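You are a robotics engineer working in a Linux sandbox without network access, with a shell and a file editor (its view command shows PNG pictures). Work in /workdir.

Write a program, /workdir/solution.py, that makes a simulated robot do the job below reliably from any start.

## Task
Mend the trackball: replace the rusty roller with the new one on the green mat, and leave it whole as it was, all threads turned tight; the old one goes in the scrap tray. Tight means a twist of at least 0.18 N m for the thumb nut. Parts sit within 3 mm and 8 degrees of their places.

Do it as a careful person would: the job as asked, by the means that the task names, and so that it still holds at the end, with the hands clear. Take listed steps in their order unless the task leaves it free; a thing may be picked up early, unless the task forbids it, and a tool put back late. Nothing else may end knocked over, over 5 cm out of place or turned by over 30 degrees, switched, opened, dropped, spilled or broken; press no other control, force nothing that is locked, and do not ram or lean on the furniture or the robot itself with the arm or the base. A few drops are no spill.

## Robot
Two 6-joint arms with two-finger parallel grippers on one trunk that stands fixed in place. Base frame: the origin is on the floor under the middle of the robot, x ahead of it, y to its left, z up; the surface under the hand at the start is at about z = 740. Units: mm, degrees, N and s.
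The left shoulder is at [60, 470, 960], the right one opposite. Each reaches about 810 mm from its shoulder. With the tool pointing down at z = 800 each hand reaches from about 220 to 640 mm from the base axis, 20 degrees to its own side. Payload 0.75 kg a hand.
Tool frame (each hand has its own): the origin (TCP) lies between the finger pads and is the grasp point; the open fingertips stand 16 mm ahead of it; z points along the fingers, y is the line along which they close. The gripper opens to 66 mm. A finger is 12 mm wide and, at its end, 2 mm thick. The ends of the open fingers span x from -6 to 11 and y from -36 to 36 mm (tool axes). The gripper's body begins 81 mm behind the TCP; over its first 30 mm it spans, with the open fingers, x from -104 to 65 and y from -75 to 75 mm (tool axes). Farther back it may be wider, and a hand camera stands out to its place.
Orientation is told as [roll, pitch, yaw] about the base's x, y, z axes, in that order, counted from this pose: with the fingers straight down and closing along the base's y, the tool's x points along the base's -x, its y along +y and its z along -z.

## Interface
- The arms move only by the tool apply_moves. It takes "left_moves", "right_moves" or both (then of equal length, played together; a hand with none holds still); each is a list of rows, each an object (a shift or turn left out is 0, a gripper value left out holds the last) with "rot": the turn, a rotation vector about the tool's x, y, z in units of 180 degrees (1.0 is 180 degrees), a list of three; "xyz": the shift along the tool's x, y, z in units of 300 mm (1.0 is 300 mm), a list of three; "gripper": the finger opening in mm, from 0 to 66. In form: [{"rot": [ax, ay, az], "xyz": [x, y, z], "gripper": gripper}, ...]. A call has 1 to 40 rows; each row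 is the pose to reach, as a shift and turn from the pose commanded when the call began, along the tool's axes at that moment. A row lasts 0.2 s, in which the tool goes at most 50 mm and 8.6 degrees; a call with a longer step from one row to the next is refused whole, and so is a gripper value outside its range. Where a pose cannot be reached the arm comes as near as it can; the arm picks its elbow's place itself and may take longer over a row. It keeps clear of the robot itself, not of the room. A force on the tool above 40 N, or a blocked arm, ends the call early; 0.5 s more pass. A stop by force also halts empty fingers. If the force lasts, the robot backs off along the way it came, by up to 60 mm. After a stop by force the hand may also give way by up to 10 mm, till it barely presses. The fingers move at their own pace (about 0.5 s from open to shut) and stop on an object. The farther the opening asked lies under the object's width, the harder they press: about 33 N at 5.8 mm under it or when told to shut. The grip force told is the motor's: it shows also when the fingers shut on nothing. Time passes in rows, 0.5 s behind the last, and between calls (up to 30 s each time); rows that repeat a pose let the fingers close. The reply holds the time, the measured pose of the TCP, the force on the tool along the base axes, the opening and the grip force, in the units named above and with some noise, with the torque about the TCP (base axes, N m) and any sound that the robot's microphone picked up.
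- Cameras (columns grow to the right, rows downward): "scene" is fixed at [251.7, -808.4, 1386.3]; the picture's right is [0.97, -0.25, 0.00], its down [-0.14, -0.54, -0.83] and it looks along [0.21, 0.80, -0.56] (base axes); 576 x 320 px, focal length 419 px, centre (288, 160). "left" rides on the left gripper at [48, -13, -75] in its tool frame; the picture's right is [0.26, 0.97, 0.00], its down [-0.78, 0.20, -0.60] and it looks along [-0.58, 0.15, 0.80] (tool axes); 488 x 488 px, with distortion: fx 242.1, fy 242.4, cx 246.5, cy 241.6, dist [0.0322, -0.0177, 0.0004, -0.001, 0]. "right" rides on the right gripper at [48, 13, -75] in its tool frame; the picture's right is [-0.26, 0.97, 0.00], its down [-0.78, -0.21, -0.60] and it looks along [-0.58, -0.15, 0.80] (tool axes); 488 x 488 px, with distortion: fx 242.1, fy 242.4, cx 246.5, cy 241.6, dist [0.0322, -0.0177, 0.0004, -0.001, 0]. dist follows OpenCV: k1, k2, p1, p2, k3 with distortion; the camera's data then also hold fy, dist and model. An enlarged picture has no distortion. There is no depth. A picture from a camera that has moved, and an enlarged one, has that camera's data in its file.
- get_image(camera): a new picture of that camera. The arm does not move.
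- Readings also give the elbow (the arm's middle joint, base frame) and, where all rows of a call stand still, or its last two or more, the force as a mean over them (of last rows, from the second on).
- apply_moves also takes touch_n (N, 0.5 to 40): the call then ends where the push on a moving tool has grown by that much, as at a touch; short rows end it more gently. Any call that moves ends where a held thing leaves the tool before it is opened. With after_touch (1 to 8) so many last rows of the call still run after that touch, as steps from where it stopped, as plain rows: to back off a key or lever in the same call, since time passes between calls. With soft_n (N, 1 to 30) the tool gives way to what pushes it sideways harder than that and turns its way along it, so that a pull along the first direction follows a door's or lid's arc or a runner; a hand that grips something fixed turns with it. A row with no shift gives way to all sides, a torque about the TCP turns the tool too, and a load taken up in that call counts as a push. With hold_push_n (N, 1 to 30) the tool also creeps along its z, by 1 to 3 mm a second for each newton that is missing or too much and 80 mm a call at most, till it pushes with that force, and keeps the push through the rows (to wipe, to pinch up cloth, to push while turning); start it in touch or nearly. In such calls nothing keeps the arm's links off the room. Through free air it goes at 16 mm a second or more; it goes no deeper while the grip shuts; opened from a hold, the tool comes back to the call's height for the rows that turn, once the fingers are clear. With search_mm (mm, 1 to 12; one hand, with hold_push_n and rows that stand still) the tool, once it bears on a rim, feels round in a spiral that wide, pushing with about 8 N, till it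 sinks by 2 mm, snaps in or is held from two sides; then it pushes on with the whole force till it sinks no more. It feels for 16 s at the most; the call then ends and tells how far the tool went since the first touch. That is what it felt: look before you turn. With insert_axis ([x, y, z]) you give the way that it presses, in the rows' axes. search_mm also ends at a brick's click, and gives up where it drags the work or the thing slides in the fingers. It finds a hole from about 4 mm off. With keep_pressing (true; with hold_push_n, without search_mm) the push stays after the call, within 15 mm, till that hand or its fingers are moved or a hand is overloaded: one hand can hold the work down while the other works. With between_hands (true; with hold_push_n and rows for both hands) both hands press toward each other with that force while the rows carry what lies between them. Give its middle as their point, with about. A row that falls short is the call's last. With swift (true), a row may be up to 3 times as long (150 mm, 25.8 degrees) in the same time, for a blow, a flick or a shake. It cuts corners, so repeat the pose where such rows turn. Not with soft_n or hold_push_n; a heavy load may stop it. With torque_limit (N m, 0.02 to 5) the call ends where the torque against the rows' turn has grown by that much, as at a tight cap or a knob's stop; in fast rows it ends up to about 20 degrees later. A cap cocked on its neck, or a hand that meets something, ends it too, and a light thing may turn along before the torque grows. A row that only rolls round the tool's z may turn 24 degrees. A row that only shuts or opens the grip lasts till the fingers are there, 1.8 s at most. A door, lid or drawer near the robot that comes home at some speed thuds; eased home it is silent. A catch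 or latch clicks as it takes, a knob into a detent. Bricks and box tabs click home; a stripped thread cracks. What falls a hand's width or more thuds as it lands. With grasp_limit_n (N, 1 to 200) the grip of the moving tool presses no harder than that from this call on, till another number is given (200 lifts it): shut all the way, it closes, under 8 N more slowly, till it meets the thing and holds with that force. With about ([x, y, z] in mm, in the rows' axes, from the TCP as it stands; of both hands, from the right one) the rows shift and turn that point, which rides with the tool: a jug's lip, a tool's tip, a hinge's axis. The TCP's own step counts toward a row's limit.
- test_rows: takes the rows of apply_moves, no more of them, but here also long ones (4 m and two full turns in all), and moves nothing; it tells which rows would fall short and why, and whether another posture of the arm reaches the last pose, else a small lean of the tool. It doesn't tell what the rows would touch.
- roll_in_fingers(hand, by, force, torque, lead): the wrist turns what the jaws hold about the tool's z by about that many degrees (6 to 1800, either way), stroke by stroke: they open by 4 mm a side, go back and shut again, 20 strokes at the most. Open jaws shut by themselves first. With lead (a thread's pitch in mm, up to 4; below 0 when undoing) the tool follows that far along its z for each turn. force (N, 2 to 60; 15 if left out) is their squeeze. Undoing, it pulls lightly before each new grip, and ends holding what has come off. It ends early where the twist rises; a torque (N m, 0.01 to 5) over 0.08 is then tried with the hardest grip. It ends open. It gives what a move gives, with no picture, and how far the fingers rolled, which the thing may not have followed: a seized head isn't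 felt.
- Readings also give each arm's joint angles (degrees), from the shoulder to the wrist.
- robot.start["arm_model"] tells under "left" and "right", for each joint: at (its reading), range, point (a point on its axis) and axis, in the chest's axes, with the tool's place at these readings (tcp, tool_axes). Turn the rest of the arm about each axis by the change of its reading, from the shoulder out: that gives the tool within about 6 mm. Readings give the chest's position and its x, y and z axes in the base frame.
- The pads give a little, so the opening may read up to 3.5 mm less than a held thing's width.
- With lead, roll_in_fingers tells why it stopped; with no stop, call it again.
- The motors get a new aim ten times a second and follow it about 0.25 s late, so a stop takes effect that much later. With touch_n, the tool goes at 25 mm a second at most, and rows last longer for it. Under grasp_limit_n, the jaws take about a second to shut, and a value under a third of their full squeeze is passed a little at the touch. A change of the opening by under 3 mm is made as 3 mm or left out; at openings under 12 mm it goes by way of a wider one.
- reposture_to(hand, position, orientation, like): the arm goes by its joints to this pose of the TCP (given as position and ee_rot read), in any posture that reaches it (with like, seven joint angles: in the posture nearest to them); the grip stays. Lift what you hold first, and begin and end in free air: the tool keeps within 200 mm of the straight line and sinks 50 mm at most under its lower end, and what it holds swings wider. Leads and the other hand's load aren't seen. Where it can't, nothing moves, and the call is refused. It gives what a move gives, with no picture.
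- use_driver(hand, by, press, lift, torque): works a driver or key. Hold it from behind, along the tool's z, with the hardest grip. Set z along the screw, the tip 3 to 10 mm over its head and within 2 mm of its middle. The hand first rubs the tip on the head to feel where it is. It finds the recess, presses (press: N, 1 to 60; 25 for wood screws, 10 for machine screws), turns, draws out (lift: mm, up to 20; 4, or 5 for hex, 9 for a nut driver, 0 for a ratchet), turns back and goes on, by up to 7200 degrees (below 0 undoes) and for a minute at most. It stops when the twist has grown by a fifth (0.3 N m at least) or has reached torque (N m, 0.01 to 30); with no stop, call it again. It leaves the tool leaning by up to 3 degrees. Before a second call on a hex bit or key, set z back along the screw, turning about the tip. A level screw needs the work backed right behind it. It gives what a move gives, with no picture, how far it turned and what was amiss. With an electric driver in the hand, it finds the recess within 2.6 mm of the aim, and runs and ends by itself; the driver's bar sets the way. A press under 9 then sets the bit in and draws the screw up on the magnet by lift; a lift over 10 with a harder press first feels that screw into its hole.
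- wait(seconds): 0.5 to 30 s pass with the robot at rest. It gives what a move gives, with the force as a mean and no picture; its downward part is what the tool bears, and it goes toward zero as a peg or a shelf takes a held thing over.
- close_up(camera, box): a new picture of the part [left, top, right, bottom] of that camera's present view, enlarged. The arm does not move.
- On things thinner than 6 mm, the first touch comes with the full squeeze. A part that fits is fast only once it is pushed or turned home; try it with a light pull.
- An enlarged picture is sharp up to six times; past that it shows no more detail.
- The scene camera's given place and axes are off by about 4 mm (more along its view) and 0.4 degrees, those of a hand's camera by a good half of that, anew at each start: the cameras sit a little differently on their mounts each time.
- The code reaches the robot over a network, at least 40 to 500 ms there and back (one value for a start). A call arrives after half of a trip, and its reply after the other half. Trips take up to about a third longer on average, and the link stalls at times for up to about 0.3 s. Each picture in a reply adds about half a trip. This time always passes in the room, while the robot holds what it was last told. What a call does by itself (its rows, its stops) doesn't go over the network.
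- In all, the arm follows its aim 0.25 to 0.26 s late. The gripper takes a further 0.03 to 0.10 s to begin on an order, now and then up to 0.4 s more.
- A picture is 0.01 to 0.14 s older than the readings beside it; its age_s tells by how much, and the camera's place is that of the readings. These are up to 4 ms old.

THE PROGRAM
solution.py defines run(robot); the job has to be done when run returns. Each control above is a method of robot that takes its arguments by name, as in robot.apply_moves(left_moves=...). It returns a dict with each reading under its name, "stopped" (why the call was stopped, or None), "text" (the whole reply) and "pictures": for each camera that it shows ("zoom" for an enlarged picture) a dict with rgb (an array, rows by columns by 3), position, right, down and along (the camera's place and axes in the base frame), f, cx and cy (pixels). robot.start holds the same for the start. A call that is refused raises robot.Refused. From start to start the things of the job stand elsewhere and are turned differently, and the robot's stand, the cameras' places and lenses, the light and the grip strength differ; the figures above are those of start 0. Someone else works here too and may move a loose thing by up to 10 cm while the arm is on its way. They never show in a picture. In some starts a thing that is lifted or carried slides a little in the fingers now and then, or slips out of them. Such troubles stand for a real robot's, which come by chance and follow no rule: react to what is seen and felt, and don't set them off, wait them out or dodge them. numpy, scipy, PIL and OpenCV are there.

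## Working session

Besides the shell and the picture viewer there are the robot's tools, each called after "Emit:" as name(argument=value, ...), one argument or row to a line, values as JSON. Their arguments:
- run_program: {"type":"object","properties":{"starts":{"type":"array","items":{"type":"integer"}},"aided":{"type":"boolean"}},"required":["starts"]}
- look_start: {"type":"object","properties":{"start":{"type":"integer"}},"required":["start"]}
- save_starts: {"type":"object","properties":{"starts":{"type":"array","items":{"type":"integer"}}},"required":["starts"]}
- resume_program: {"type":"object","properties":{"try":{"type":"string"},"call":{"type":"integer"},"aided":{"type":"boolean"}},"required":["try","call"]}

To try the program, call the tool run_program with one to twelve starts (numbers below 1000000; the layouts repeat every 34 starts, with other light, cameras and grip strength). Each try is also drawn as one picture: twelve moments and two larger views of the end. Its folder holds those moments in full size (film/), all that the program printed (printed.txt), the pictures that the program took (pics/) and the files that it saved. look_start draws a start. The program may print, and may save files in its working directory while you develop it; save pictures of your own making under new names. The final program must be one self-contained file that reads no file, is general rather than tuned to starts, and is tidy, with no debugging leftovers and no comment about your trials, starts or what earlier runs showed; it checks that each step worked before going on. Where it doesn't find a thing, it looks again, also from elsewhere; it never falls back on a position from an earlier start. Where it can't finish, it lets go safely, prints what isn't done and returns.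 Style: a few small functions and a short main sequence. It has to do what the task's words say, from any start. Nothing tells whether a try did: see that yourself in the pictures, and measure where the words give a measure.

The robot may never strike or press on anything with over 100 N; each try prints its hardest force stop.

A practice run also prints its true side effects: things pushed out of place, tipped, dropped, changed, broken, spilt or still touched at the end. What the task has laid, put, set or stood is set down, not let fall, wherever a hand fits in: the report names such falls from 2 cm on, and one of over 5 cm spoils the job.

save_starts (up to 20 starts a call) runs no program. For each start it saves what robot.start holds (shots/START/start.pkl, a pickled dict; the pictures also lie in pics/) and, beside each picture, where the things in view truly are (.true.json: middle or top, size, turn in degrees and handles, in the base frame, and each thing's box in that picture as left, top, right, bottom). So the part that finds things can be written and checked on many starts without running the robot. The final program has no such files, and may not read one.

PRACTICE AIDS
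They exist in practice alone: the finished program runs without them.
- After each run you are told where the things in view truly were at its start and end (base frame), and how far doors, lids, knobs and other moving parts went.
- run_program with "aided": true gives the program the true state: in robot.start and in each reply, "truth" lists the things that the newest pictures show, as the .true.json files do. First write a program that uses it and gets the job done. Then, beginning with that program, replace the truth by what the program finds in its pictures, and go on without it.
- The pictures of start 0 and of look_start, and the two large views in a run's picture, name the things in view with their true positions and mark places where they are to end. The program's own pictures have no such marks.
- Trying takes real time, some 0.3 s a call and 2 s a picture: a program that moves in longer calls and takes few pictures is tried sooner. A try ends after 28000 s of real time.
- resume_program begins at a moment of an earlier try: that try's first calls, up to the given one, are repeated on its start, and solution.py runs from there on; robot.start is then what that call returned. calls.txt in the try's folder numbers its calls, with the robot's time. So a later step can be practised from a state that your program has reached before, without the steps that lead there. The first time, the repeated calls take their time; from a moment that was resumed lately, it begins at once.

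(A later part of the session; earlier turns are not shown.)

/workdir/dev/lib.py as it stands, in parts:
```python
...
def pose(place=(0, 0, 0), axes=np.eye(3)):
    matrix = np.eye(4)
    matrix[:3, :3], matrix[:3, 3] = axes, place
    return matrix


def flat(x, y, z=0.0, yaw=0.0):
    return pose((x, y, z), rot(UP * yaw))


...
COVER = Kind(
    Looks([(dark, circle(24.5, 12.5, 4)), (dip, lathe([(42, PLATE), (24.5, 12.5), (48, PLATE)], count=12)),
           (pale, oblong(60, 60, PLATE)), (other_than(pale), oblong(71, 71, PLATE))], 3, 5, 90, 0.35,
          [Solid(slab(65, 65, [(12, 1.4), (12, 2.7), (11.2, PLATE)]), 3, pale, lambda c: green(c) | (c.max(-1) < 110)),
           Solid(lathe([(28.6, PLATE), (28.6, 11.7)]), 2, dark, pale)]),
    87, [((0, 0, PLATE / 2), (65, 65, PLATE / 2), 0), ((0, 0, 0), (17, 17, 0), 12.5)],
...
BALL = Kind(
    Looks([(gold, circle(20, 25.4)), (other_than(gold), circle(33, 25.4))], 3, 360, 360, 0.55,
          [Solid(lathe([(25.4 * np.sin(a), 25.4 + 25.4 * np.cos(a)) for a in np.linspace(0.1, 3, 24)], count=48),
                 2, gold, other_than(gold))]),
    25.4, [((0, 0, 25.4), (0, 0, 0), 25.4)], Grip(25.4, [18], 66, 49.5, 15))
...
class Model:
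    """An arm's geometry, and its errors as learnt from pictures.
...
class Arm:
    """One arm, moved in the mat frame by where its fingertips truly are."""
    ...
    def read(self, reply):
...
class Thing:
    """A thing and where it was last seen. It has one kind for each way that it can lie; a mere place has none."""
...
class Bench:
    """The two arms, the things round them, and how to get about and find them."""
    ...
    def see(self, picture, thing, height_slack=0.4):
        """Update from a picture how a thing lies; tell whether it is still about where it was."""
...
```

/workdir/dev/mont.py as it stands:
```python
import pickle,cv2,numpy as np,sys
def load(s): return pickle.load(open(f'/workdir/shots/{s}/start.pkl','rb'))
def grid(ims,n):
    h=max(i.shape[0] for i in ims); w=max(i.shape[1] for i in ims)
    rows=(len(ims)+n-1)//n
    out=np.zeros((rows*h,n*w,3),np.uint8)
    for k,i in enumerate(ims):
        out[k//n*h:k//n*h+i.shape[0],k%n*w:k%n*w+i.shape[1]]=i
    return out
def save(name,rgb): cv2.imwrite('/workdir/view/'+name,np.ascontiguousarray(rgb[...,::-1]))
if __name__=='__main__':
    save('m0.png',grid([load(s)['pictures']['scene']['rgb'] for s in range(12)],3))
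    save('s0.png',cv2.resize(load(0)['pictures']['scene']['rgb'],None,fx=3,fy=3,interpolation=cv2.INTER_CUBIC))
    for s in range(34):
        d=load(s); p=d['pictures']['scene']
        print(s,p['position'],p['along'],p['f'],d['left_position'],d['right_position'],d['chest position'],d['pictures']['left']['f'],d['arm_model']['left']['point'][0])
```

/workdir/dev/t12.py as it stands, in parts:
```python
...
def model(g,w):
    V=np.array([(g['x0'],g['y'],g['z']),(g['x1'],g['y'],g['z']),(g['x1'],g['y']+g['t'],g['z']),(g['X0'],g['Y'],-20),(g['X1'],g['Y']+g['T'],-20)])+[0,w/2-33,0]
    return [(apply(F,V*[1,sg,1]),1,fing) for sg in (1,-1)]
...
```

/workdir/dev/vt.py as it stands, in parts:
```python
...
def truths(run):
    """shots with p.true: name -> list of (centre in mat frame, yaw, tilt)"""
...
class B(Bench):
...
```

```bash
cd /workdir; cat dev/devtools.py dev/vt.py dev/sub.py dev/c.py dev/m.py dev/path.py; ls runs | tail -15
```

```text
import pickle, os, sys, copy, time as _time, traceback
np.set_printoptions(precision=1, suppress=True, linewidth=200)
KINDS={k:v for k,v in list(globals().items()) if isinstance(v,Kind)}
def kname(kind): return [k for k,v in KINDS.items() if v is kind][0]
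def _freeze(b):
    return dict(arms=[({**a.model.__dict__,'sightings':list(a.model.sightings)},{x:y for x,y in a.__dict__.items() if x not in('robot','model','reply')}) for a in b.arms],
        arm=b.arms.index(b.arm),things=[{**t.__dict__,'kind':kname(t.kind),'kinds':[kname(k) for k in t.kinds]} for t in b.things],
        held=b.things.index(b.held) if b.held else None,rest={k:v for k,v in b.__dict__.items() if k not in('arms','arm','things','held')})
class Spy:
    def __init__(s, robot):
        s.r=robot; s.start=robot.start; s.Refused=robot.Refused; s.log=[]; s.n=0; s.bench=None; s.snaps={}; s.memo={}
    def snap(s):
        if s.bench: s.snaps[s.n]=(_freeze(s.bench),copy.deepcopy(s.memo))
    def __getattr__(s, name):
        def call(**kw):
            s.snap()
            r=getattr(s.r,name)(**kw); s.n+=1; s.log.append((name,kw,r))
            odd=[l for l in r.get('text','').split('\n') if name!='get_image' and not l.startswith(('left','right','chest','time','stops so far'))]
            if odd: note('   !',s.n,odd)
            return r
        return call
    def dump(s):
        s.snap(); pickle.dump((s.start,[(n,k,{**r,'pictures':0}) for n,k,r in s.log]),open('log.pkl','wb')); pickle.dump(s.snaps,open('snaps.pkl','wb'))
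    def truth(s,*words):
        for name,kw,r in s.log[::-1]:
            if r.get('truth'):
                t=r['truth']; t=t if isinstance(t,list) else [e for v in t.values() if isinstance(v,list) for e in v]
                return [(e['name'],e['centre'],e['yaw'],e['tilt']) for e in t if 'tilt' in e and any(w in e['name'] for w in words)]
    def resume(s,run,call):
        snaps=pickle.load(open(f'/workdir/runs/{run}/snaps.pkl','rb')); z,s.memo=snaps[call]; s.n=call
        s.snaps={k:v for k,v in snaps.items() if k<call}
        b=Bench.__new__(Bench); b.__dict__.update(z['rest']); b.arms=[]; b.things=[]
        for m,d in z['arms']:
            a=Arm.__new__(Arm); a.__dict__.update(d); a.robot=s; a.model=Model.__new__(Model); a.model.__dict__.update(m); b.arms.append(a)
            if a.side+'_position' in s.start: a.read(s.start)
        for d in z['things']:
            t=Thing(d['name'],[KINDS[k] for k in d.get('kinds',[d['kind']])],d['pose']); t.kind=KINDS[d['kind']]; b.things.append(t)
        b.arm=b.arms[z['arm']]; b.held=None if z['held'] is None else b.things[z['held']]; s.bench=b
        return b
_bench_init=Bench.__init__
def _spy_init(b,robot): _bench_init(b,robot); robot.bench=b
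Bench.__init__=_spy_init
_arm_look=Arm.look
SHOTS=[]; PATH=[]; SPY=[None]
def _spy_look(a,*r,**k):
    t=a.hand; p=_arm_look(a,*r,**k); d=a.robot.log[-1][2]['pictures'][a.side]
    SHOTS.append((a.robot.n,a.side,{a.side:{**d,'rgb':None}},p.camera,a.hand,a.width,a.joints.copy(),a.robot.truth(''))); cv2.imwrite(f'look_{a.robot.n:04d}.png',p.rgb[...,::-1].astype(np.uint8))
    for n,c,*_ in SHOTS[-1][-1] or []:
        if n=='green mat': a.robot.memo['o']=np.r_[c[:2],746.5]
    j=gap(a.hand,t)[:3]
    if norm(j)>1.2: note('   jump',a.robot.n,j)
    return p
Arm.look=_spy_look
_arm_read=Arm.read
def _spy_read(a,r):
    a.reply=r; _arm_read(a,r); PATH.append((a.robot.n,a.side,a.hand,a.joints,a.width,a.twist,r[a.side+'_wrist_force']))
Arm.read=_spy_read
NOTES=open('notes.txt','w',buffering=1)
def note(*a): print(*a,file=NOTES)
def ps(T): return np.r_[T[:3,3],rotvec(T[:3,:3])]
def eul(T): return np.r_[T[:3,3],Rotation.from_matrix(T[:3,:3]).as_euler('zyx',degrees=True)[::-1]]
_measure=Thing.measure
def _true(t):
    s=SPY[0]; T=[(np.array(c)-s.memo.get('o',0),y,ti) for n,c,y,ti in s.truth(t.name.split()[-1].replace('ball','yellow ball')) or []]
    return 'true %s %s %s'%min(T,key=lambda e:norm(e[0]-t.pose[:3,3])) if T else ''
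def _spy_measure(t,picture,*a,**k):
    ok=_measure(t,picture,*a,**k)
    if t is not SPY[0].bench.held: note('  meas',SPY[0].n,t.name,eul(t.pose)[[0,1,2,5]] if ok else 'none',_true(t))
    return ok
Thing.measure=_spy_measure
_see=Bench.see
def _spy_see(b,picture,t,**k):
    ok=_see(b,picture,t,**k); note('  see',SPY[0].n,t.name,kname(t.kind) if len(t.kinds)>1 else '',eul(t.pose)[[0,1,2,5] if t.pose[2,2]>.9995 else slice(6)] if ok else 'NOT FOUND',_true(t))
    return ok
Bench.see=_spy_see
_pin=Bench.pinpoint
def _spy_pin(b,t,*a):
    z=t.pose[2,3]; ok=_pin(b,t,*a)
    if abs(t.pose[2,3]-z)>2.5: note('  PINPOINT',SPY[0].n,t.name,z,'->',t.pose[:3,3])
    return ok
Bench.pinpoint=_spy_pin
_settle=Arm.settle
def _spy_settle(a,hand,*r,**k):
    n=a.robot.n; ok=_settle(a,hand,*r,**k)
    if a.robot.n-n>11: note('  settle',n,'+%d'%(a.robot.n-n),r,gap(a.hand,hand))
    return ok
Arm.settle=_spy_settle
def _wrap(name):
    f=globals()[name]
    def g(*a,**k):
        if name not in('check_hold','wind','plan','let_go','seated'): note(name,SPY[0].n,*[x.name for x in a if isinstance(x,Thing)],SPY[0].bench.arm.side[0])
        try: r=f(*a,**k)
        except Trouble as e:
            if not hasattr(e,'told'): e.told=1; note('TROUBLE',SPY[0].n,e)
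            raise
        if name=='plan': note('  ->',r[0].arm.side,'cost %.1f save %.1f'%(r[0].cost,r[1]),eul(r[0].grasp@pose(axes=DOWN)))
        if name=='wind': note('  ',name,SPY[0].n,'%.2f'%r)
        if name=='check_hold': b=a[0]; note('  hold',SPY[0].n,r,eul(b.grasp@pose(axes=DOWN)),'at',b.held.pose[:3,3],_true(b.held))
        if name=='take': note('  width',a[0].arm.width,'grasp',eul(a[0].grasp@pose(axes=DOWN)))
        return r
    globals()[name]=g
for _n in 'plan surround take set_down let_go seated bring put_aside take_off spin screw_on stand_upright free_hand wind check_hold'.split():
    if _n in globals(): _wrap(_n)
def state(a,tag=''):
    r=a.reply; T=a.hand
    note(tag,'#',a.robot.n,'tip',eul(T@pose(axes=DOWN)),'w',a.width,'g',r[a.side+'_grasp_force'],'F',r[a.side+'_wrist_force'],'tw %.2f'%a.twist)
_run=globals().get('run')
def run(robot):
    spy=SPY[0]=Spy(robot); t0=_time.process_time()
    try: (globals().get('experiment') or _run)(spy)
    except Exception as e: traceback.print_exc(file=NOTES); print('EXC',repr(e)[:100])
    note('END',spy.n,'cpu %d'%(_time.process_time()-t0),'looks',len(SHOTS))
    spy.dump(); pickle.dump(SHOTS,open('shots.pkl','wb')); pickle.dump(PATH,open('path.pkl','wb'))
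import sys,pickle,glob; sys.path.insert(0,'/workdir/dev')
from lib import *
from mont import grid as tile, save
np.set_printoptions(precision=2,suppress=True,linewidth=200)
def shots(*runs):
    out={}
    for r in runs:
        f=min(glob.glob(f'/workdir/runs/{r}*/shots.pkl'),key=len)
        for n,side,pics,cam,tcp,w,*more in pickle.load(open(f,'rb')):
            if pics[side]['rgb'] is None: pics[side]['rgb']=cv2.imread(f.replace('shots.pkl','look_%04d.png'%n))[...,::-1]
            p=Picture(pics[side]); p.camera=cam; p.tcp=tcp; p.width=w; p.side=side; p.n=n; p.more=more; out[n]=p
            H=p.hand=tcp if more else tcp@TIPS
            for f_ in finger_spots(w): p.blank(apply(H,f_))
    return out
def crop(p,solids,centre=None,half=50,size=400,dots=(),reach=2):
    if centre is None: centre=solids[0].corners.mean(0)
    c=p.pixels(np.array(centre,float)) if len(centre)==3 else np.array(centre,float); k=size/2/half
    M=np.array([[k,0,size/2-k*c[0]],[0,k,size/2-k*c[1]]]); im=cv2.warpAffine(p.rgb,M,(size,size),flags=cv2.INTER_CUBIC).clip(0,255).astype(np.uint8)
    def dot(us,col):
        for u in us: cv2.circle(im,tuple((16*((u-c)*k+size/2)).astype(int).tolist()),16,col,-1,cv2.LINE_AA,4)
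    for s in solids:
        dot(p.pixels(outline(s,p.camera[:3,3])[0]),(255,0,255))
        if reach: dot(p.edges(s,p.camera,reach)[1],(0,255,255))
    if len(dots): dot(p.pixels(np.array(dots,float)),(255,0,0))
    cv2.putText(im,str(getattr(p,'n','')),(3,14),0,.5,(255,0,255),1)
    return im
def ps(T): return np.r_[T[:3,3],rotvec(T[:3,:3])]
from scipy.optimize import least_squares
def polydist(p,s,cam,found):
    P,T=outline(s._replace(spacing=min(s.spacing,.5)),cam[:3,3]); u=p.pixels(P,cam); t=p.pixels(P+.05*T,cam)-u; t/=norm(t,axis=1,keepdims=True)+1e-12
    from scipy.spatial import cKDTree
    i=cKDTree(u).query(found)[1]; d=found-u[i]; return d[:,0]*-t[i,1]+d[:,1]*t[i,0]
def shape_fit(pics,make,x0,reaches=(6,3,2),camfree=True,prior=None):
    """make(x)->solids"""
    x=np.array(x0,float); x0=x.copy()
    for r in reaches:
        if camfree and r<=3:
            for p in pics:
                if not hasattr(p,'cam0'): p.cam0=p.camera
                p.camera=p.fit_camera(make(x)+MAT,p.cam0,np.diag(np.square([.3]*3+[.06]*3)),[2]).pose
        E=[[p.edges(s,p.camera,r)[1] for s in make(x)] for p in pics]
        def res(x,split=False):
            ss=make(x); R=[np.concatenate([polydist(p,s,p.camera,e[k]) if len(e[k]) else np.zeros(0) for p,e in zip(pics,E)]) for k,s in enumerate(ss)]
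            return R if split else np.r_[np.concatenate(R),(x-x0)*.02]
        x=least_squares(res,x,loss='cauchy',f_scale=r/6,jac=lambda x:np.array([(res(x+d)-res(x))/.02 for d in .02*np.eye(len(x))]).T,max_nfev=6).x
    print('x',x,'\n  n,med|r|',[(len(r),round(float(np.median(np.abs(r))),2)) for r in res(x,True)])
    return x
def truths(run):
    """shots with p.true: name -> list of (centre in mat frame, yaw, tilt)"""
    S=shots(run); o=None
    for p in S.values():
        for n,c,*_ in p.more[1] or []:
            if n=='green mat': o=np.r_[c[:2],746.5]
    for p in S.values():
        p.true={}
        for n,c,y,t in p.more[1] or []: p.true.setdefault(n,[]).append((np.array(c)-o,y,t))
    return S
class B(Bench):
    def __init__(s): s.things=[]; s.held=None
def sub(name,*pairs):
    import glob
    p=glob.glob(f'/workdir/src/{name}*')[0] if name[0].isdigit() else '/workdir/'+name; s=open(p).read()
    for a,b in zip(pairs[::2],pairs[1::2]):
        assert s.count(a)==1,(s.count(a),a); s=s.replace(a,b)
    open(p,'w').write(s)
def cut(name,first,after,new):
    import glob
    p=glob.glob(f'/workdir/src/{name}*')[0] if name[0].isdigit() else '/workdir/'+name; s=open(p).read()
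    a=s.index(first); b=s.index(after,a+1) if after else len(s); open(p,'w').write(s[:a]+new+s[b:])
from vt import *
# c.py x,y,z half_mm size run:n ...
c=np.array(eval(sys.argv[1]),float); half=float(sys.argv[2]); size=int(sys.argv[3]); ims=[]; C={}
for a in sys.argv[4:]:
    if ':' in a: run,a=a.split(':'); S=C.get(run) or shots(run); C[run]=S
    p=S[int(a)]; ims.append(crop(p,[],c,half*242/norm(p.camera[:3,3]-c),size))
save('a.png',tile(ims,max(1,1600//size)))
import sys,cv2,numpy as np,glob
run=sys.argv[1]; size=int(sys.argv[2]); ims=[]
for n in sys.argv[3:]:
    r=run
    if ':' in n: r,n=n.split(':')
    im=cv2.resize(cv2.imread(f'/workdir/runs/{r}/look_{int(n):04d}.png'),(size,size),interpolation=cv2.INTER_AREA); cv2.putText(im,n,(3,14),0,.5,(255,0,255),1); ims.append(im)
k=max(1,1500//size); k=min(k,len(ims))
while len(ims)%k: ims.append(ims[0]*0)
cv2.imwrite('/workdir/view/a.png',np.vstack([np.hstack(ims[i:i+k]) for i in range(0,len(ims),k)]))
import sys,pickle,glob; sys.path.insert(0,'/workdir/dev')
from lib import *
np.set_printoptions(precision=1,suppress=True,linewidth=200)
def eul(T): return np.r_[T[:3,3],Rotation.from_matrix(T[:3,:3]@DOWN).as_euler('zyx',degrees=True)[::-1]]
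P=pickle.load(open(min(glob.glob(f'/workdir/runs/{sys.argv[1]}*/path.pkl'),key=len),'rb'))
f=lambda v:' '.join('%.1f'%x for x in v)
for n,side,h,j,w,tw,F in P:
    if int(sys.argv[2])<=n<=int(sys.argv[3]): print(n,side[0],f(eul(h)),'|',f(j) if len(sys.argv)>4 else '','w',w,'tw %.2f'%tw,'F',f(F))
028_start30
029_start30
030_start30
031_start11
031_start12
031_start14
031_start15
031_start16
031_start17
031_start26
031_start29
031_start30
031_start5
031_start7
031_start8
```

```bash
cd /workdir; grep -nE 'TROUBLE|PINPOINT|  !|END' runs/031_start14/notes.txt | tail -30; grep -nE 'TROUBLE|PINPOINT|  !|END' runs/031_start26/notes.txt | tail -30; cat dev/t50.py
```

```text
167:  PINPOINT 545 new roller 16.350694496188137 -> [22.9 42.9  8.1]
168:TROUBLE 545 the new roller is not in its place
180:TROUBLE 567 the new roller is not as it was
188:TROUBLE 581 the new roller is not as it was
197:  PINPOINT 607 new roller 7.952119168427757 -> [81.  -4.9 16.5]
201:TROUBLE 611 the new roller is not as it was
209:TROUBLE 625 the new roller is not as it was
217:TROUBLE 640 the new roller is not as it was
225:TROUBLE 654 the new roller is not as it was
227:END 663 cpu 111 looks 140
156:TROUBLE 625 the new roller is not as it was
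180:  PINPOINT 713 new roller 15.506951903460052 -> [19.6 39.8  8.1]
181:TROUBLE 713 the new roller is not in its place
193:TROUBLE 736 the new roller is not as it was
205:TROUBLE 758 the new roller is not as it was
217:TROUBLE 781 the new roller is not as it was
225:TROUBLE 794 the new roller is not as it was
233:TROUBLE 810 the new roller is not as it was
235:END 821 cpu 109 looks 138
from vt import *
import re
CASES=[]
for d in sorted(glob.glob('/workdir/runs/031_*')+glob.glob('/workdir/runs/026_*')+glob.glob('/workdir/runs/023_*')):
    run=d.split('/')[-1]; t=open(d+'/notes.txt').read(); ns=[int(n) for n in re.findall(r'hold (\d+)',t)]
    Z=pickle.load(open(d+'/snaps.pkl','rb')); S=None
    for n in ns:
        z0,z1=Z[n-1][0],Z[n][0]
        if z0['held'] is None or z0['things'][z0['held']]['name']!='new roller': continue
        S=S or truths(run); p=S[n]
        a,b=p.hand@inv(z0['rest']['grasp']),p.hand@inv(z1['rest']['grasp'])
        if norm(a[:2,3]-(30,0))>50: continue
        c=min((e[0] for e in p.true['roller']),key=lambda c:norm(c-a[:3,3]))
        print(run,n,p.side[0],'lean %2.0f'%lean(p.hand),'true-before',apply(inv(a),c)-UP*6.5,'true-after x %.1f'%apply(inv(b),c)[0])
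        CASES.append((run,p,a,b,c))
pickle.dump(CASES,open('/tmp/holds.pkl','wb'))
```

```bash
cd /workdir/dev; python3 c.py 21,22,22 32 400 031_start14:541 545 556 563 031_start26:709 713 725 732; sed -n 145,170p ../runs/031_start14/notes.txt; python3 path.py 031_start14 505 541
```

```text
  -> right cost 37.4 save 34.4 [-0.8 -0.2  4.8 -8.  24.   0. ]
  -> right cost 1.8 save 0.0 [ 0.  0.  4. -0.  0.  0.]
surround 443 new roller r
  see 446 new roller  [ -42.1 -259.9    0.   -10. ] true [ -43.  -260.     7.5] 171.0 10
take 452 new roller r
  width 10.8 grasp [-0.3  0.   4.5  0.1 -0.1 -0. ]
set_down 459 r
  -> right cost 37.2 save 34.6 [-0.8 -0.2  4.8 -8.  24.   0. ]
surround 473 new roller r
  see 477 new roller  [ -91.4 -239.1    0.    45. ] true [ -91.  -239.     6.5] -135.0 11
take 488 new roller r
  width 10.8 grasp [-1.1 -0.3  4.7 -8.  23.8 -0.2]
set_down 494 r
  hold 497 False [-1.1 -0.3  4.7 -8.  23.8 -0.2] at [18.6 19.2 69.7] true [18.  19.  76.5] 31.0 12
  see 497 case  [32.3 -1.7  0.6  1. ] true [32.  -2.  30.5] -89.0 0
  hold 499 True [-1.5 -0.3  4.7 -8.  23.8 -0.2] at [18.  18.3 30.4] true [18.  19.  36.5] 31.0 11
  see 499 case  [32.  -1.9  0.7  1.1] true [32.  -2.  30.5] -89.0 0
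  settle 509 +17 (1.0,) [ 1.3  1.1  2.4  0.5 -0.5  0.1]
  see 541 case  [32.3 -1.4  0.   1. ] true [32.  -1.  30.5] -89.0 0
  see 541 new roller  [  20.7   22.6   16.4 -148.9] true [21.  22.  26.5] 29.0 17
  see 545 case  [32.1 -1.1  0.1  1. ] true [32.  -1.  30.5] -89.0 0
  see 545 new roller  [ 23.2  44.2  16.4 -78.9] true [21.  22.  26.5] 29.0 17
  PINPOINT 545 new roller 16.350694496188137 -> [22.9 42.9  8.1]
TROUBLE 545 the new roller is not in its place
free_hand 545 l
bring 552 new roller l
505 r 19.3 19.8 30.7 18.8 -16.2 -148.3 |  w 10.8 tw 0.05 F -8.7 -13.4 -2.6
506 r 19.4 20.2 30.3 18.9 -16.3 -148.2 |  w 10.8 tw -0.04 F -8.2 -13.8 -2.4
507 r 19.0 22.3 31.6 19.6 -16.1 -147.9 |  w 10.8 tw 0.00 F -7.2 -8.7 -2.9
508 r 19.7 22.2 32.9 19.5 -16.2 -147.8 |  w 10.8 tw -0.11 F 0.3 0.9 -1.5
509 r 20.0 21.5 33.2 19.3 -16.3 -148.2 |  w 10.8 tw -0.04 F -10.5 -14.7 -2.8
510 r 20.3 22.0 33.7 19.4 -16.4 -148.1 |  w 10.8 tw -0.03 F 5.8 8.5 -0.6
511 r 20.0 21.0 28.2 19.3 -16.4 -148.0 |  w 10.8 tw 0.03 F 1.4 3.0 -1.9
512 r 20.7 22.3 28.5 19.5 -16.5 -148.0 |  w 10.8 tw -0.03 F 8.6 12.7 0.3
513 r 19.9 21.6 28.3 19.3 -16.3 -148.1 |  w 10.8 tw -0.05 F -11.1 -21.0 0.7
514 r 20.1 22.7 25.6 19.8 -16.4 -147.6 |  w 10.8 tw 0.02 F 9.3 14.6 1.3
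515 r 20.1 22.8 25.6 19.8 -16.3 -147.9 |  w 10.8 tw 0.02 F 9.5 16.7 3.9
516 r 19.9 21.9 25.6 19.5 -16.4 -148.1 |  w 10.8 tw -0.02 F 5.3 8.6 3.5
517 r 19.7 22.0 25.3 19.5 -16.4 -148.1 |  w 10.8 tw -0.06 F -0.3 0.5 4.9
518 r 20.3 22.2 24.2 19.6 -16.6 -147.9 |  w 10.8 tw -0.00 F 1.0 0.9 4.0
519 r 20.7 22.6 23.4 19.8 -16.6 -147.8 |  w 10.8 tw 0.09 F 6.7 11.9 7.3
520 r 20.6 22.4 23.6 19.9 -16.5 -147.8 |  w 10.8 tw 0.04 F -7.8 -12.8 3.3
521 r 20.2 22.2 23.6 19.9 -16.4 -147.9 |  w 10.8 tw 0.03 F -6.9 -10.8 3.6
522 r 19.8 21.9 23.5 19.8 -16.4 -147.9 |  w 10.8 tw 0.06 F -7.2 -12.7 3.5
523 r 19.8 22.0 23.6 19.8 -16.4 -147.8 |  w 10.8 tw 0.02 F -9.1 -13.3 3.0
524 r 19.8 22.0 23.7 19.6 -16.4 -148.2 |  w 10.8 tw 0.01 F -4.1 -8.5 4.1
525 r 20.3 22.4 23.8 19.5 -16.4 -148.1 |  w 10.8 tw 0.04 F -16.0 -25.3 3.6
526 r 20.9 22.7 23.5 19.9 -16.7 -147.7 |  w 10.8 tw 0.01 F 7.1 9.3 4.8
527 r 20.8 22.8 23.6 19.9 -16.6 -147.8 |  w 23.8 tw 0.07 F 5.0 9.0 -0.3
528 r 18.8 20.5 20.8 19.4 -16.3 -148.0 |  w 23.8 tw 0.00 F 0.1 -0.9 -1.6
529 r 19.8 23.4 25.2 20.1 -16.5 -147.9 |  w 23.8 tw 0.00 F -3.0 -4.7 -1.3
530 r 20.1 23.5 28.4 19.9 -16.5 -147.9 |  w 23.8 tw -0.06 F -7.7 -13.0 -1.1
531 r 19.9 20.9 24.5 19.4 -16.5 -147.5 |  w 23.8 tw -0.02 F 12.2 20.8 -4.1
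532 r 20.8 22.5 29.5 19.8 -16.7 -147.5 |  w 23.8 tw -0.00 F 11.8 21.9 -3.2
533 r 20.4 23.0 32.1 19.9 -16.5 -147.9 |  w 23.8 tw -0.06 F 12.8 21.7 -2.7
534 r 21.0 23.2 39.0 20.0 -16.6 -147.9 |  w 23.8 tw -0.01 F -9.9 -14.7 -2.4
535 r 19.8 21.4 58.6 19.6 -16.4 -148.1 |  w 23.8 tw 0.10 F 15.6 24.4 -0.7
536 r 18.9 19.9 86.9 20.1 -16.7 -148.2 |  w 23.8 tw -0.06 F -3.1 -4.4 -3.7
537 r -75.0 -424.0 238.2 2.1 -2.0 22.2 |  w 23.8 tw 0.03 F 11.5 5.4 1.9
538 r -85.1 -469.4 252.3 0.1 -0.1 0.2 |  w 23.8 tw -0.06 F 9.4 3.9 3.4
539 l 17.5 22.7 89.7 0.1 0.1 24.9 |  w 66.0 tw -0.00 F -9.4 10.7 -2.3
540 l 17.5 21.1 83.3 0.1 0.2 25.0 |  w 66.0 tw 0.01 F 5.3 -3.5 2.0
```

View /workdir/view/a.png

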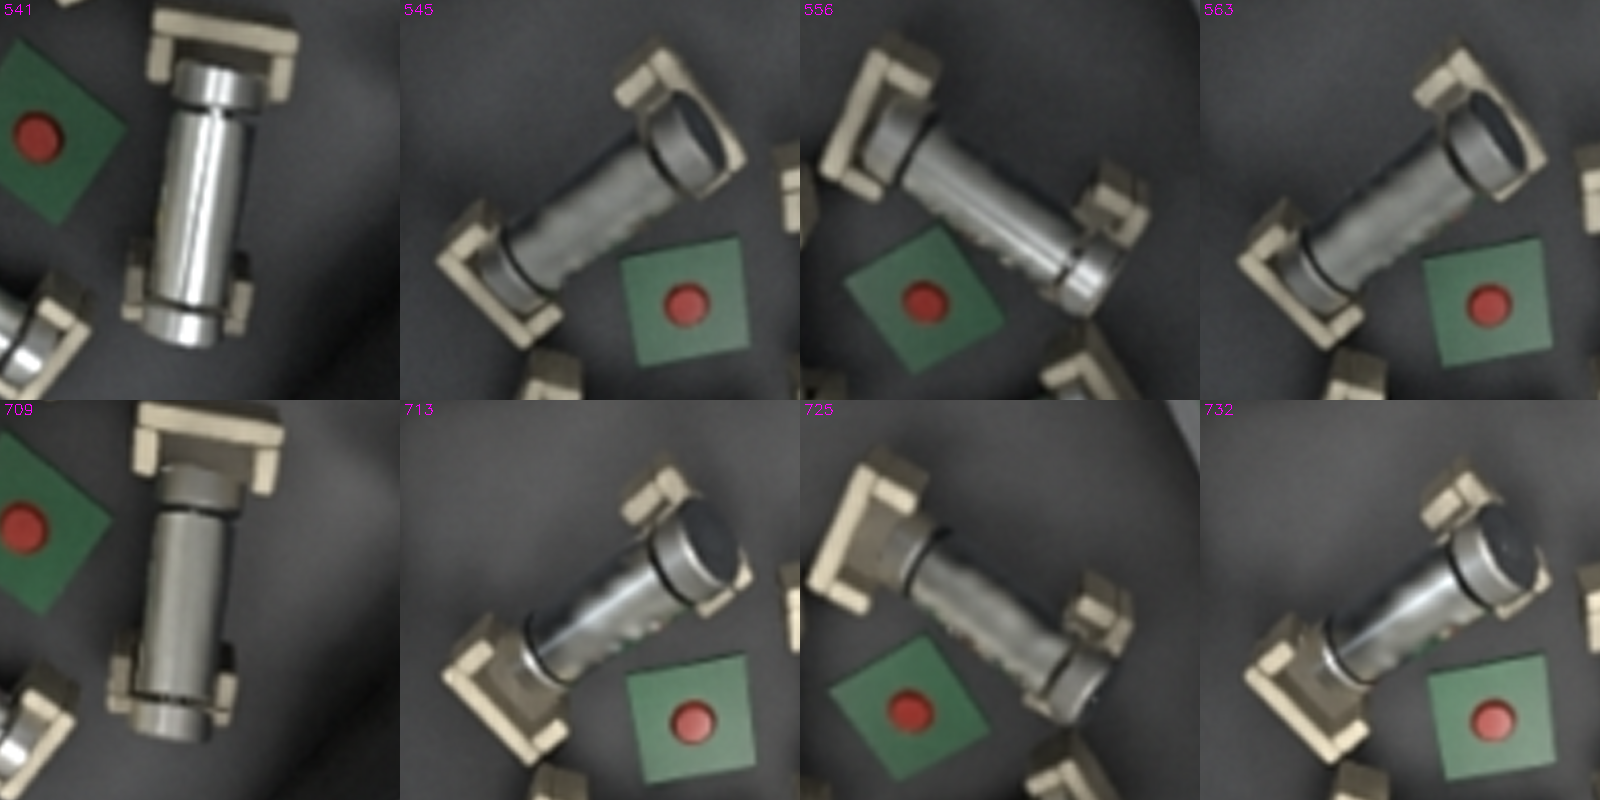

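```bash
cd /workdir/dev; for s in 5 7 8 11 12 14 15 16 17 26 29 30; do echo "== $s"; awk '/^bring .* new roller/{f=1} /^bring .* ball/{f=0} f' ../runs/031_start$s/notes.txt | grep -E '^  ->|^surround|TROUBLE' | head -8; done
cat > t51.py <<'E'
from vt import *
KINDS={k:v for k,v in list(globals().items()) if isinstance(v,Kind)}
def load(run,call):
    Z=pickle.load(open(f'/workdir/runs/{run}/snaps.pkl','rb')); z=Z[call][0]
    b=Bench.__new__(Bench); b.__dict__.update(z['rest']); b.arms=[]; b.things=[]
    for m,d in z['arms']:
        a=Arm.__new__(Arm); a.__dict__.update(d); a.model=Model.__new__(Model); a.model.__dict__.update(m); b.arms.append(a)
    for d in z['things']:
        t=Thing(d['name'],[KINDS[k] for k in d['kinds']],d['pose']); t.kind=KINDS[d['kind']]; b.things.append(t)
    b.arm=b.arms[z['arm']]; b.held=None if z['held'] is None else b.things[z['held']]
    return b
if __name__=='__main__':
    ims=[]
    for run,c in (('031_start14',443),('031_start26',600)):
        b=load(run,c); print([a.shoulder for a in b.arms]); 
        for t in b.things: print(t.name,t.pose[:3,3])
        ims.append(cv2.resize(np.dstack([b.vacant[::-1,::-1].astype(np.uint8)*255]*3),None,fx=5,fy=5,interpolation=0))
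    save('a.png',np.vstack(ims))
E
python3 t51.py
```

```text
== 5
  -> left cost 38.6 save 35.7 [  0.8   0.2   4.8   8.  -24.  180. ]
  -> right cost 1.9 save 0.0 [  0.   0.   4.  -0.   0. 180.]
surround 485 new roller r
  -> left cost inf save inf [  0.5   0.    5.3  -0.  -24.    0. ]
TROUBLE 517 no arm can take the new roller to its place
  -> left cost inf save inf [  0.5   0.    5.3  -0.  -24.    0. ]
  -> right cost 14.3 save 12.9 [ -0.6   0.    3.7  -0.   12.  180. ]
surround 536 new roller r
== 7
  -> left cost 3.8 save 0.3 [  0.1  -0.    4.1  -0.   -3.  180. ]
surround 518 new roller l
== 8
  -> left cost 10.1 save 7.4 [ 0.2  0.   5.3 -0.  -9.   0. ]
surround 436 new roller l
== 11
  -> right cost 5.9 save 2.2 [ 0.2  0.   4.9 -0.  -6.   0. ]
surround 453 new roller r
== 12
  -> left cost 3.8 save 0.3 [-0.1  0.   4.1 -0.   3.   0. ]
surround 451 new roller l
== 14
  -> right cost 37.4 save 34.4 [-0.8 -0.2  4.8 -8.  24.   0. ]
  -> right cost 1.8 save 0.0 [ 0.  0.  4. -0.  0.  0.]
surround 443 new roller r
  -> right cost 37.2 save 34.6 [-0.8 -0.2  4.8 -8.  24.   0. ]
surround 473 new roller r
TROUBLE 545 the new roller is not in its place
  -> left cost 3.0 save 0.2 [ -0.   -0.2   3.   -4.    0.  180. ]
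surround 563 new roller l
== 15
  -> left cost 4.5 save 0.4 [ 0.  0.  4. -0.  0.  0.]
surround 528 new roller l
== 16
  -> left cost 2.9 save 0.2 [-0.1  0.   4.1 -0.   3.   0. ]
surround 405 new roller l
== 17
  -> left cost 9.3 save 3.6 [ 0.2  0.   5.3 -0.  -9.   0. ]
surround 502 new roller l
== 26
  -> left cost 27.0 save 25.5 [ -0.3  -0.2   5.4 -12.   15.   -0. ]
  -> right cost 11.4 save 11.3 [ 0.4  0.2  4.3  4.  -9.   0. ]
surround 622 new roller r
TROUBLE 625 the new roller is not as it was
  -> left cost 6.2 save 1.1 [ -0.4   0.    2.9  -0.    6.  180. ]
surround 654 new roller l
TROUBLE 713 the new roller is not in its place
  -> left cost 17.1 save 2.4 [ -0.2   0.    5.3  -0.    9.  180. ]
== 29
  -> left cost 12.3 save 2.8 [ -0.   -0.3   4.9 -12.    0.  180. ]
surround 420 new roller l
== 30
  -> left cost 4.8 save 1.0 [ 0.  -0.1  5.  -4.   0.   0. ]
surround 469 new roller l
[array([-349.19,  390.97,  214.83]), array([-357.06, -549.99,  216.24])]
cover [-31.25 190.27   0.8 ]
case [32.19 -1.51 -0.06]
ball [ 85.17 140.07   4.88]
thumb nut [-98.17 -30.43  -0.44]
thumb nut [-102.94  -86.13   -0.44]
ball ring [ 84.99 140.08   0.52]
scrap tray [ -11.12 -158.98    0.  ]
new roller [ -42.31 -259.83    0.  ]Traceback (most recent call last):
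  File "/workdir/dev/t51.py", line 16, in <module>
    for t in b.things: print(t.name,t.pose[:3,3])
                                    ~~~~~~^^^^^^
TypeError: 'NoneType' object is not subscriptable
```

View /workdir/view/a.png

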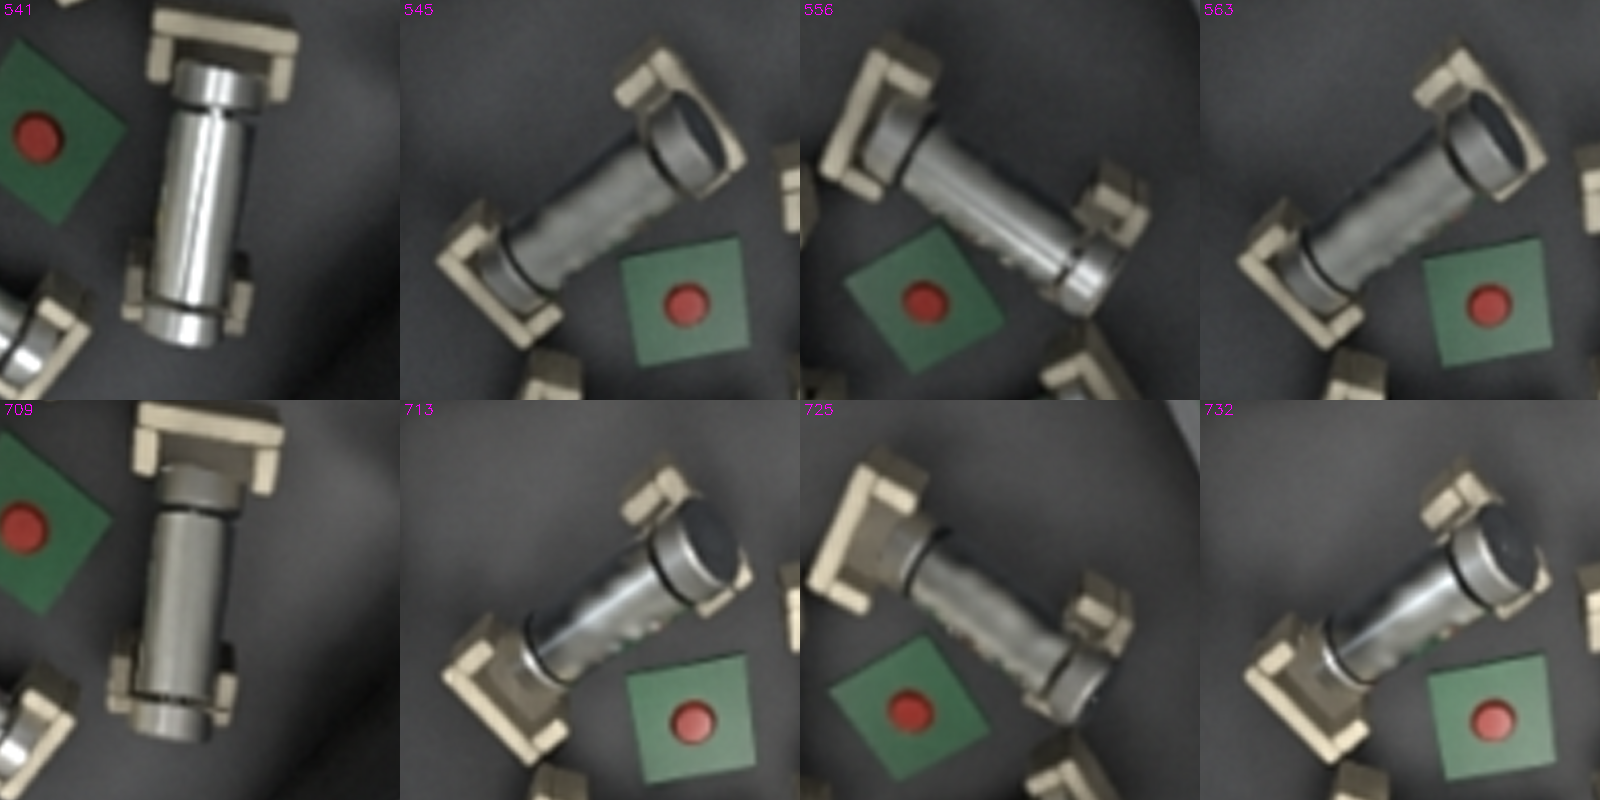

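```bash
cd /workdir/dev; sed -i 's/for t in b.things: print(t.name,t.pose\[:3,3\])/for t in b.things: print(t.name,None if t.pose is None else t.pose[:3,3])/; s/031_start26.,600/031_start5\x27,485/' t51.py; python3 t51.py; ls ../runs/031_start14 | grep -v look_; ls ../runs/031_start14/film; grep -n cradle ../runs/031_start*/notes.txt | head -30
```

```text
[array([-349.19,  390.97,  214.83]), array([-357.06, -549.99,  216.24])]
cover [-31.25 190.27   0.8 ]
case [32.19 -1.51 -0.06]
ball [ 85.17 140.07   4.88]
thumb nut [-98.17 -30.43  -0.44]
thumb nut [-102.94  -86.13   -0.44]
ball ring [ 84.99 140.08   0.52]
scrap tray [ -11.12 -158.98    0.  ]
new roller [ -42.31 -259.83    0.  ]
cradle None
rusty roller [ -11.13 -155.82    5.  ]
sound roller [ 19.37 -24.32  15.79]
sound roller [58.39 -0.81 15.78]
[array([-411.52,  339.48,  215.46]), array([-406.37, -601.38,  215.3 ])]
cover [-30.17 190.26   0.93]
case [29.78 -1.9   0.48]
ball [ 85.17 140.36   4.9 ]
thumb nut [ -98.51 -106.     -0.43]
thumb nut [ -15.39 -129.48   -0.48]
ball ring [ 85.09 140.13   0.44]
scrap tray [  90.71 -151.68    0.  ]
new roller [ -13.64 -217.17    0.  ]
cradle [ -68.07 -170.26    0.14]
rusty roller [  84.65 -147.87    5.  ]
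sound roller [ 17.06 -24.24  15.64]
sound roller [56.29 -1.1  15.64]
calls.txt
film
film.png
log.pkl
notes.txt
path.pkl
pics
printed.txt
shots.pkl
snaps.pkl
solution.py
00_0s.png
01_46s.png
02_76s.png
03_167s.png
04_216s.png
05_308s.png
06_391s.png
07_542s.png
08_676s.png
09_926s.png
10_1082s.png
11_1225s.png
../runs/031_start11/notes.txt:13:  see 62 cradle  [ -69.2 -169.9   -0.    88.7] 
../runs/031_start12/notes.txt:14:  see 64 cradle  [ -69.7 -169.7    0.1  -89.9] 
../runs/031_start14/notes.txt:18:  see 63 cradle  NOT FOUND 
../runs/031_start14/notes.txt:19:  see 65 cradle  NOT FOUND 
../runs/031_start14/notes.txt:20:  see 67 cradle  NOT FOUND 
../runs/031_start14/notes.txt:21:  see 69 cradle  NOT FOUND 
../runs/031_start14/notes.txt:22:  see 72 cradle  NOT FOUND 
../runs/031_start14/notes.txt:23:  see 74 cradle  NOT FOUND 
../runs/031_start14/notes.txt:24:  see 76 cradle  NOT FOUND 
../runs/031_start14/notes.txt:25:  see 78 cradle  NOT FOUND 
../runs/031_start14/notes.txt:26:  see 80 cradle  NOT FOUND 
../runs/031_start14/notes.txt:27:  see 82 cradle  NOT FOUND 
../runs/031_start14/notes.txt:28:  see 84 cradle  NOT FOUND 
../runs/031_start14/notes.txt:29:  see 86 cradle  NOT FOUND 
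../runs/031_start15/notes.txt:15:  see 63 cradle  NOT FOUND 
../runs/031_start15/notes.txt:16:  see 65 cradle  NOT FOUND 
../runs/031_start15/notes.txt:17:  see 68 cradle  [ -69.5 -169.4   -0.   -89.9] 
../runs/031_start16/notes.txt:14:  see 63 cradle  NOT FOUND 
../runs/031_start16/notes.txt:15:  see 65 cradle  NOT FOUND 
../runs/031_start16/notes.txt:16:  see 67 cradle  [ -68.2 -170.     0.1  -95.2] 
../runs/031_start17/notes.txt:17:  see 63 cradle  [ -68.6 -170.4    0.3   87.2] 
../runs/031_start26/notes.txt:13:  see 64 cradle  [ -68.2 -169.7    0.1   85.9] 
../runs/031_start29/notes.txt:13:  see 61 cradle  [ -68.7 -170.     0.2   87. ] 
../runs/031_start30/notes.txt:16:  see 61 cradle  [ -68.  -170.3    0.2   85.4] 
../runs/031_start5/notes.txt:16:  see 63 cradle  [ -68.1 -170.3    0.1   85.7] 
../runs/031_start7/notes.txt:15:  see 64 cradle  [ -69.5 -169.4    0.1  -89.7] 
../runs/031_start8/notes.txt:12:  see 61 cradle  [ -68.8 -170.1    0.1   87.4] 
```

View /workdir/view/a.png

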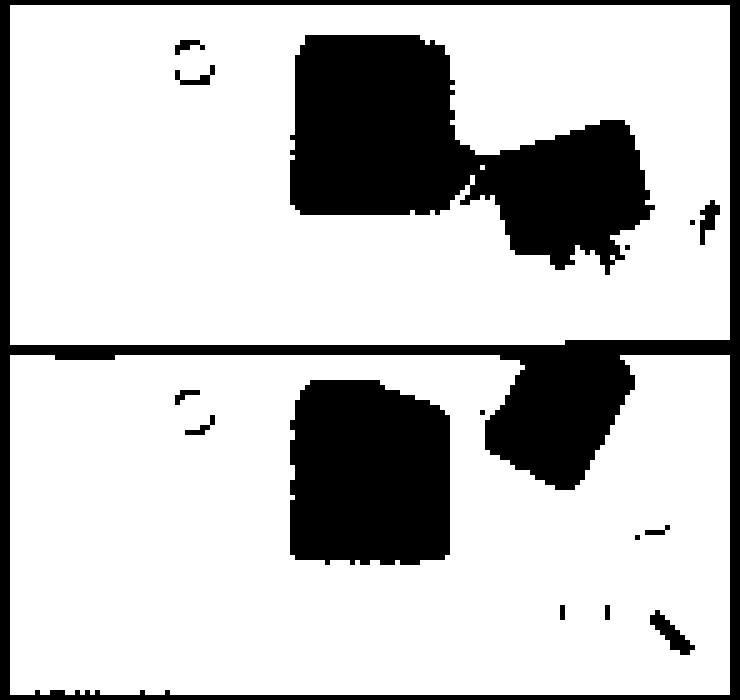

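```bash
cd /workdir/dev; cat > t52.py <<'E'
from vt import *
import re
from t51 import load
for d in sorted(glob.glob('/workdir/runs/031_*')):
    run=d.split('/')[-1]; t=open(d+'/notes.txt').read(); S=truths(run); out={}
    for n,name,v in re.findall(r'see (\d+) (ball|cover)  \[(.*?)\]',t):
        p=S[int(n)]; v=[float(x) for x in v.split()]
        if len(v)!=4 or p.width<60: continue
        kind=BALL if name=='ball' else COVER
        z=min([4.3,13.8] if name=='ball' else [0,47],key=lambda z:abs(z-v[2]))
        b=B(); th=Thing(name,[kind],flat(v[0],v[1],z+(5 if int(n)%2 else -5),v[3]))
        ok=b.see(p,th,5)
        out.setdefault((name,z),[]).append(round(th.pose[2,3]-z,1) if ok else None)
    print(run)
    for k in out: print('  ',k,*out[k])
E
time python3 t52.py
```

```text
031_start11
   ('cover', 47) -0.1 0.3 0.3 0.2 0.3 -0.0 0.3 0.1 0.3 0.0 0.3 0.2 -0.1 -0.1 0.0 0.0 0.3 0.2 0.4 0.1 0.2 0.1 0.4 0.2 0.3 -0.4 0.3 0.4 -0.1 0.1 -0.1 0.5 -0.2 -0.4 0.2
   ('cover', 0) 1.0 0.9 1.5
   ('ball', 13.8) 0.1 0.4 0.5 0.3
   ('ball', 4.3) 0.7 0.5 0.7 0.7
031_start12
   ('cover', 47) -0.0 0.0 0.3 0.1 0.3 0.3 0.3 0.1 -0.0 0.1 0.0 0.1 0.4 0.3 0.3 -0.2 0.2 0.2 0.4 0.3 0.3 0.2 0.3 -0.1 0.0 -0.1 -0.2 0.1 0.1 0.2 0.1
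   ('cover', 0) 0.8 0.8 1.3
   ('ball', 13.8) -0.1 0.3 0.6 0.2
   ('ball', 4.3) 1.0 0.6 0.4 0.7
031_start14
   ('cover', 47) 0.2 0.3 0.4 -0.0 0.4 0.1 0.4 0.1 -0.2 0.0 -0.2 0.0 -0.0
   ('cover', 0) 0.9
   ('ball', 13.8) 0.1 0.2
   ('ball', 4.3) 1.0 0.5
031_start15
   ('cover', 47) 0.3 0.5 0.4 0.3 0.4 0.3 0.4 0.2 0.3 0.2 0.5 0.2 0.2 0.3 0.3 0.3 0.3 0.3 0.5 0.3 0.5 0.2 0.3 0.3 0.3 0.2 0.1 0.3 0.1 0.2 0.2 0.2 0.3 0.3 0.4
   ('cover', 0) 0.8 0.9 1.1
   ('ball', 13.8) 0.3 0.3 0.9 0.6
   ('ball', 4.3) 1.0 0.6 0.6 1.0
031_start16
   ('cover', 47) 0.4 0.7 0.4 0.3 0.3 0.2 0.3 0.2 -0.1 0.1 -0.2 0.0 0.2 0.3 0.2 0.1 0.2 0.3 0.4 0.0 0.4 0.1 0.3 0.1 -0.2 -0.1 0.2 0.0 -0.1 0.3 -0.2
   ('cover', 0) 0.8 0.7 1.2
   ('ball', 13.8) -0.2 0.3 0.3 0.1
   ('ball', 4.3) 0.8 0.3 0.2 0.2
031_start17
   ('cover', 47) -0.1 -0.1 0.2 -0.1 0.1 -0.1 -0.1 0.0 -0.2 -0.0 -0.3 0.1 0.3 0.1 0.2 0.0 0.1 0.4 0.4 -0.1 0.0 -0.1 0.1 0.1 0.0 0.4 0.2 0.1 0.0 0.1 0.1
   ('cover', 0) 0.8 0.8 1.2
   ('ball', 13.8) -0.2 0.1 0.7 0.4
   ('ball', 4.3) 0.7 0.5 0.4 0.7
031_start26
   ('cover', 47) 0.1 0.3 0.3 0.3 0.4 0.3 0.4 0.1 0.0 0.4 0.1 0.1 0.4
   ('cover', 0) 1.0
   ('ball', 13.8) 0.2 0.2
   ('ball', 4.3) 0.8 0.5
031_start29
   ('cover', 47) 0.3 0.5 0.4 0.4 0.2 0.2 0.2 0.3 0.1 0.1 -0.1 0.3 0.4 0.3 0.3 0.4 0.3 0.4 0.4 0.3 0.2 0.1 0.3 0.1 -0.1 -0.0 0.1 0.3 -0.1 0.3 -0.0
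   ('cover', 0) 0.7 0.7 1.2
   ('ball', 13.8) -0.1 0.3 0.3 0.5
   ('ball', 4.3) 1.0 0.5 0.6 0.6
031_start30
   ('cover', 47) -0.0 0.1 0.4 0.0 0.3 0.2 0.3 0.2 -0.4 0.1 -0.2 -0.0 0.3 0.1 0.1 0.1 0.1 0.2 0.3 -0.1 0.2 0.1 0.2 0.0 0.0 0.3 0.4 0.2 -0.1 0.1 0.2
   ('cover', 0) 1.0 1.0 1.1
   ('ball', 13.8) -0.1 0.1 0.2 0.2
   ('ball', 4.3) 0.7 0.4 0.4 0.6
031_start5
   ('cover', 47) -0.1 -0.0 0.3 -0.1 0.1 0.3 0.0 0.0 -0.3 0.2 -0.1 0.1 0.2 0.3 0.3 0.3 -0.1 0.4 0.5 0.2 0.1 0.3 0.2 0.2 -0.0 0.2 -0.0 0.0 0.2 0.2 0.3
   ('cover', 0) 1.0 1.1 1.3 1.1 1.4
   ('ball', 13.8) -0.2 0.4 0.6 0.4
   ('ball', 4.3) 1.0 0.5 0.4 0.7
031_start7
   ('cover', 47) 0.1 0.3 0.3 0.2 0.4 0.1 0.4 0.0 0.2 0.3 0.0 0.1 0.2 0.2 0.2 0.2 0.3 0.3 0.4 0.2 0.3 0.3 0.3 0.4 0.1 0.2 0.1 0.1 0.4 0.3 0.3
   ('cover', 0) 1.0 0.9 1.3
   ('ball', 13.8) 0.0 0.2 0.7 0.3
   ('ball', 4.3) 0.7 0.4 0.5 0.6
031_start8
   ('cover', 47) 0.3 0.5 0.4 0.4 0.3 -0.0 0.2 -0.0 -0.3 0.4 -0.3 0.3 0.2 0.3 0.3 0.3 0.3 0.3 0.5 0.2 0.2 0.4 0.4 0.1 0.2 0.2 0.2 0.1 0.1 0.3 0.1 0.4 0.3 0.4 0.1
   ('cover', 0) 0.8 1.0 0.8
   ('ball', 13.8) 0.3 0.2 0.4 0.1
   ('ball', 4.3) 0.5 0.1 0.6 0.6
real	2m0.779s
user	1m55.105s
sys	0m2.431s
```

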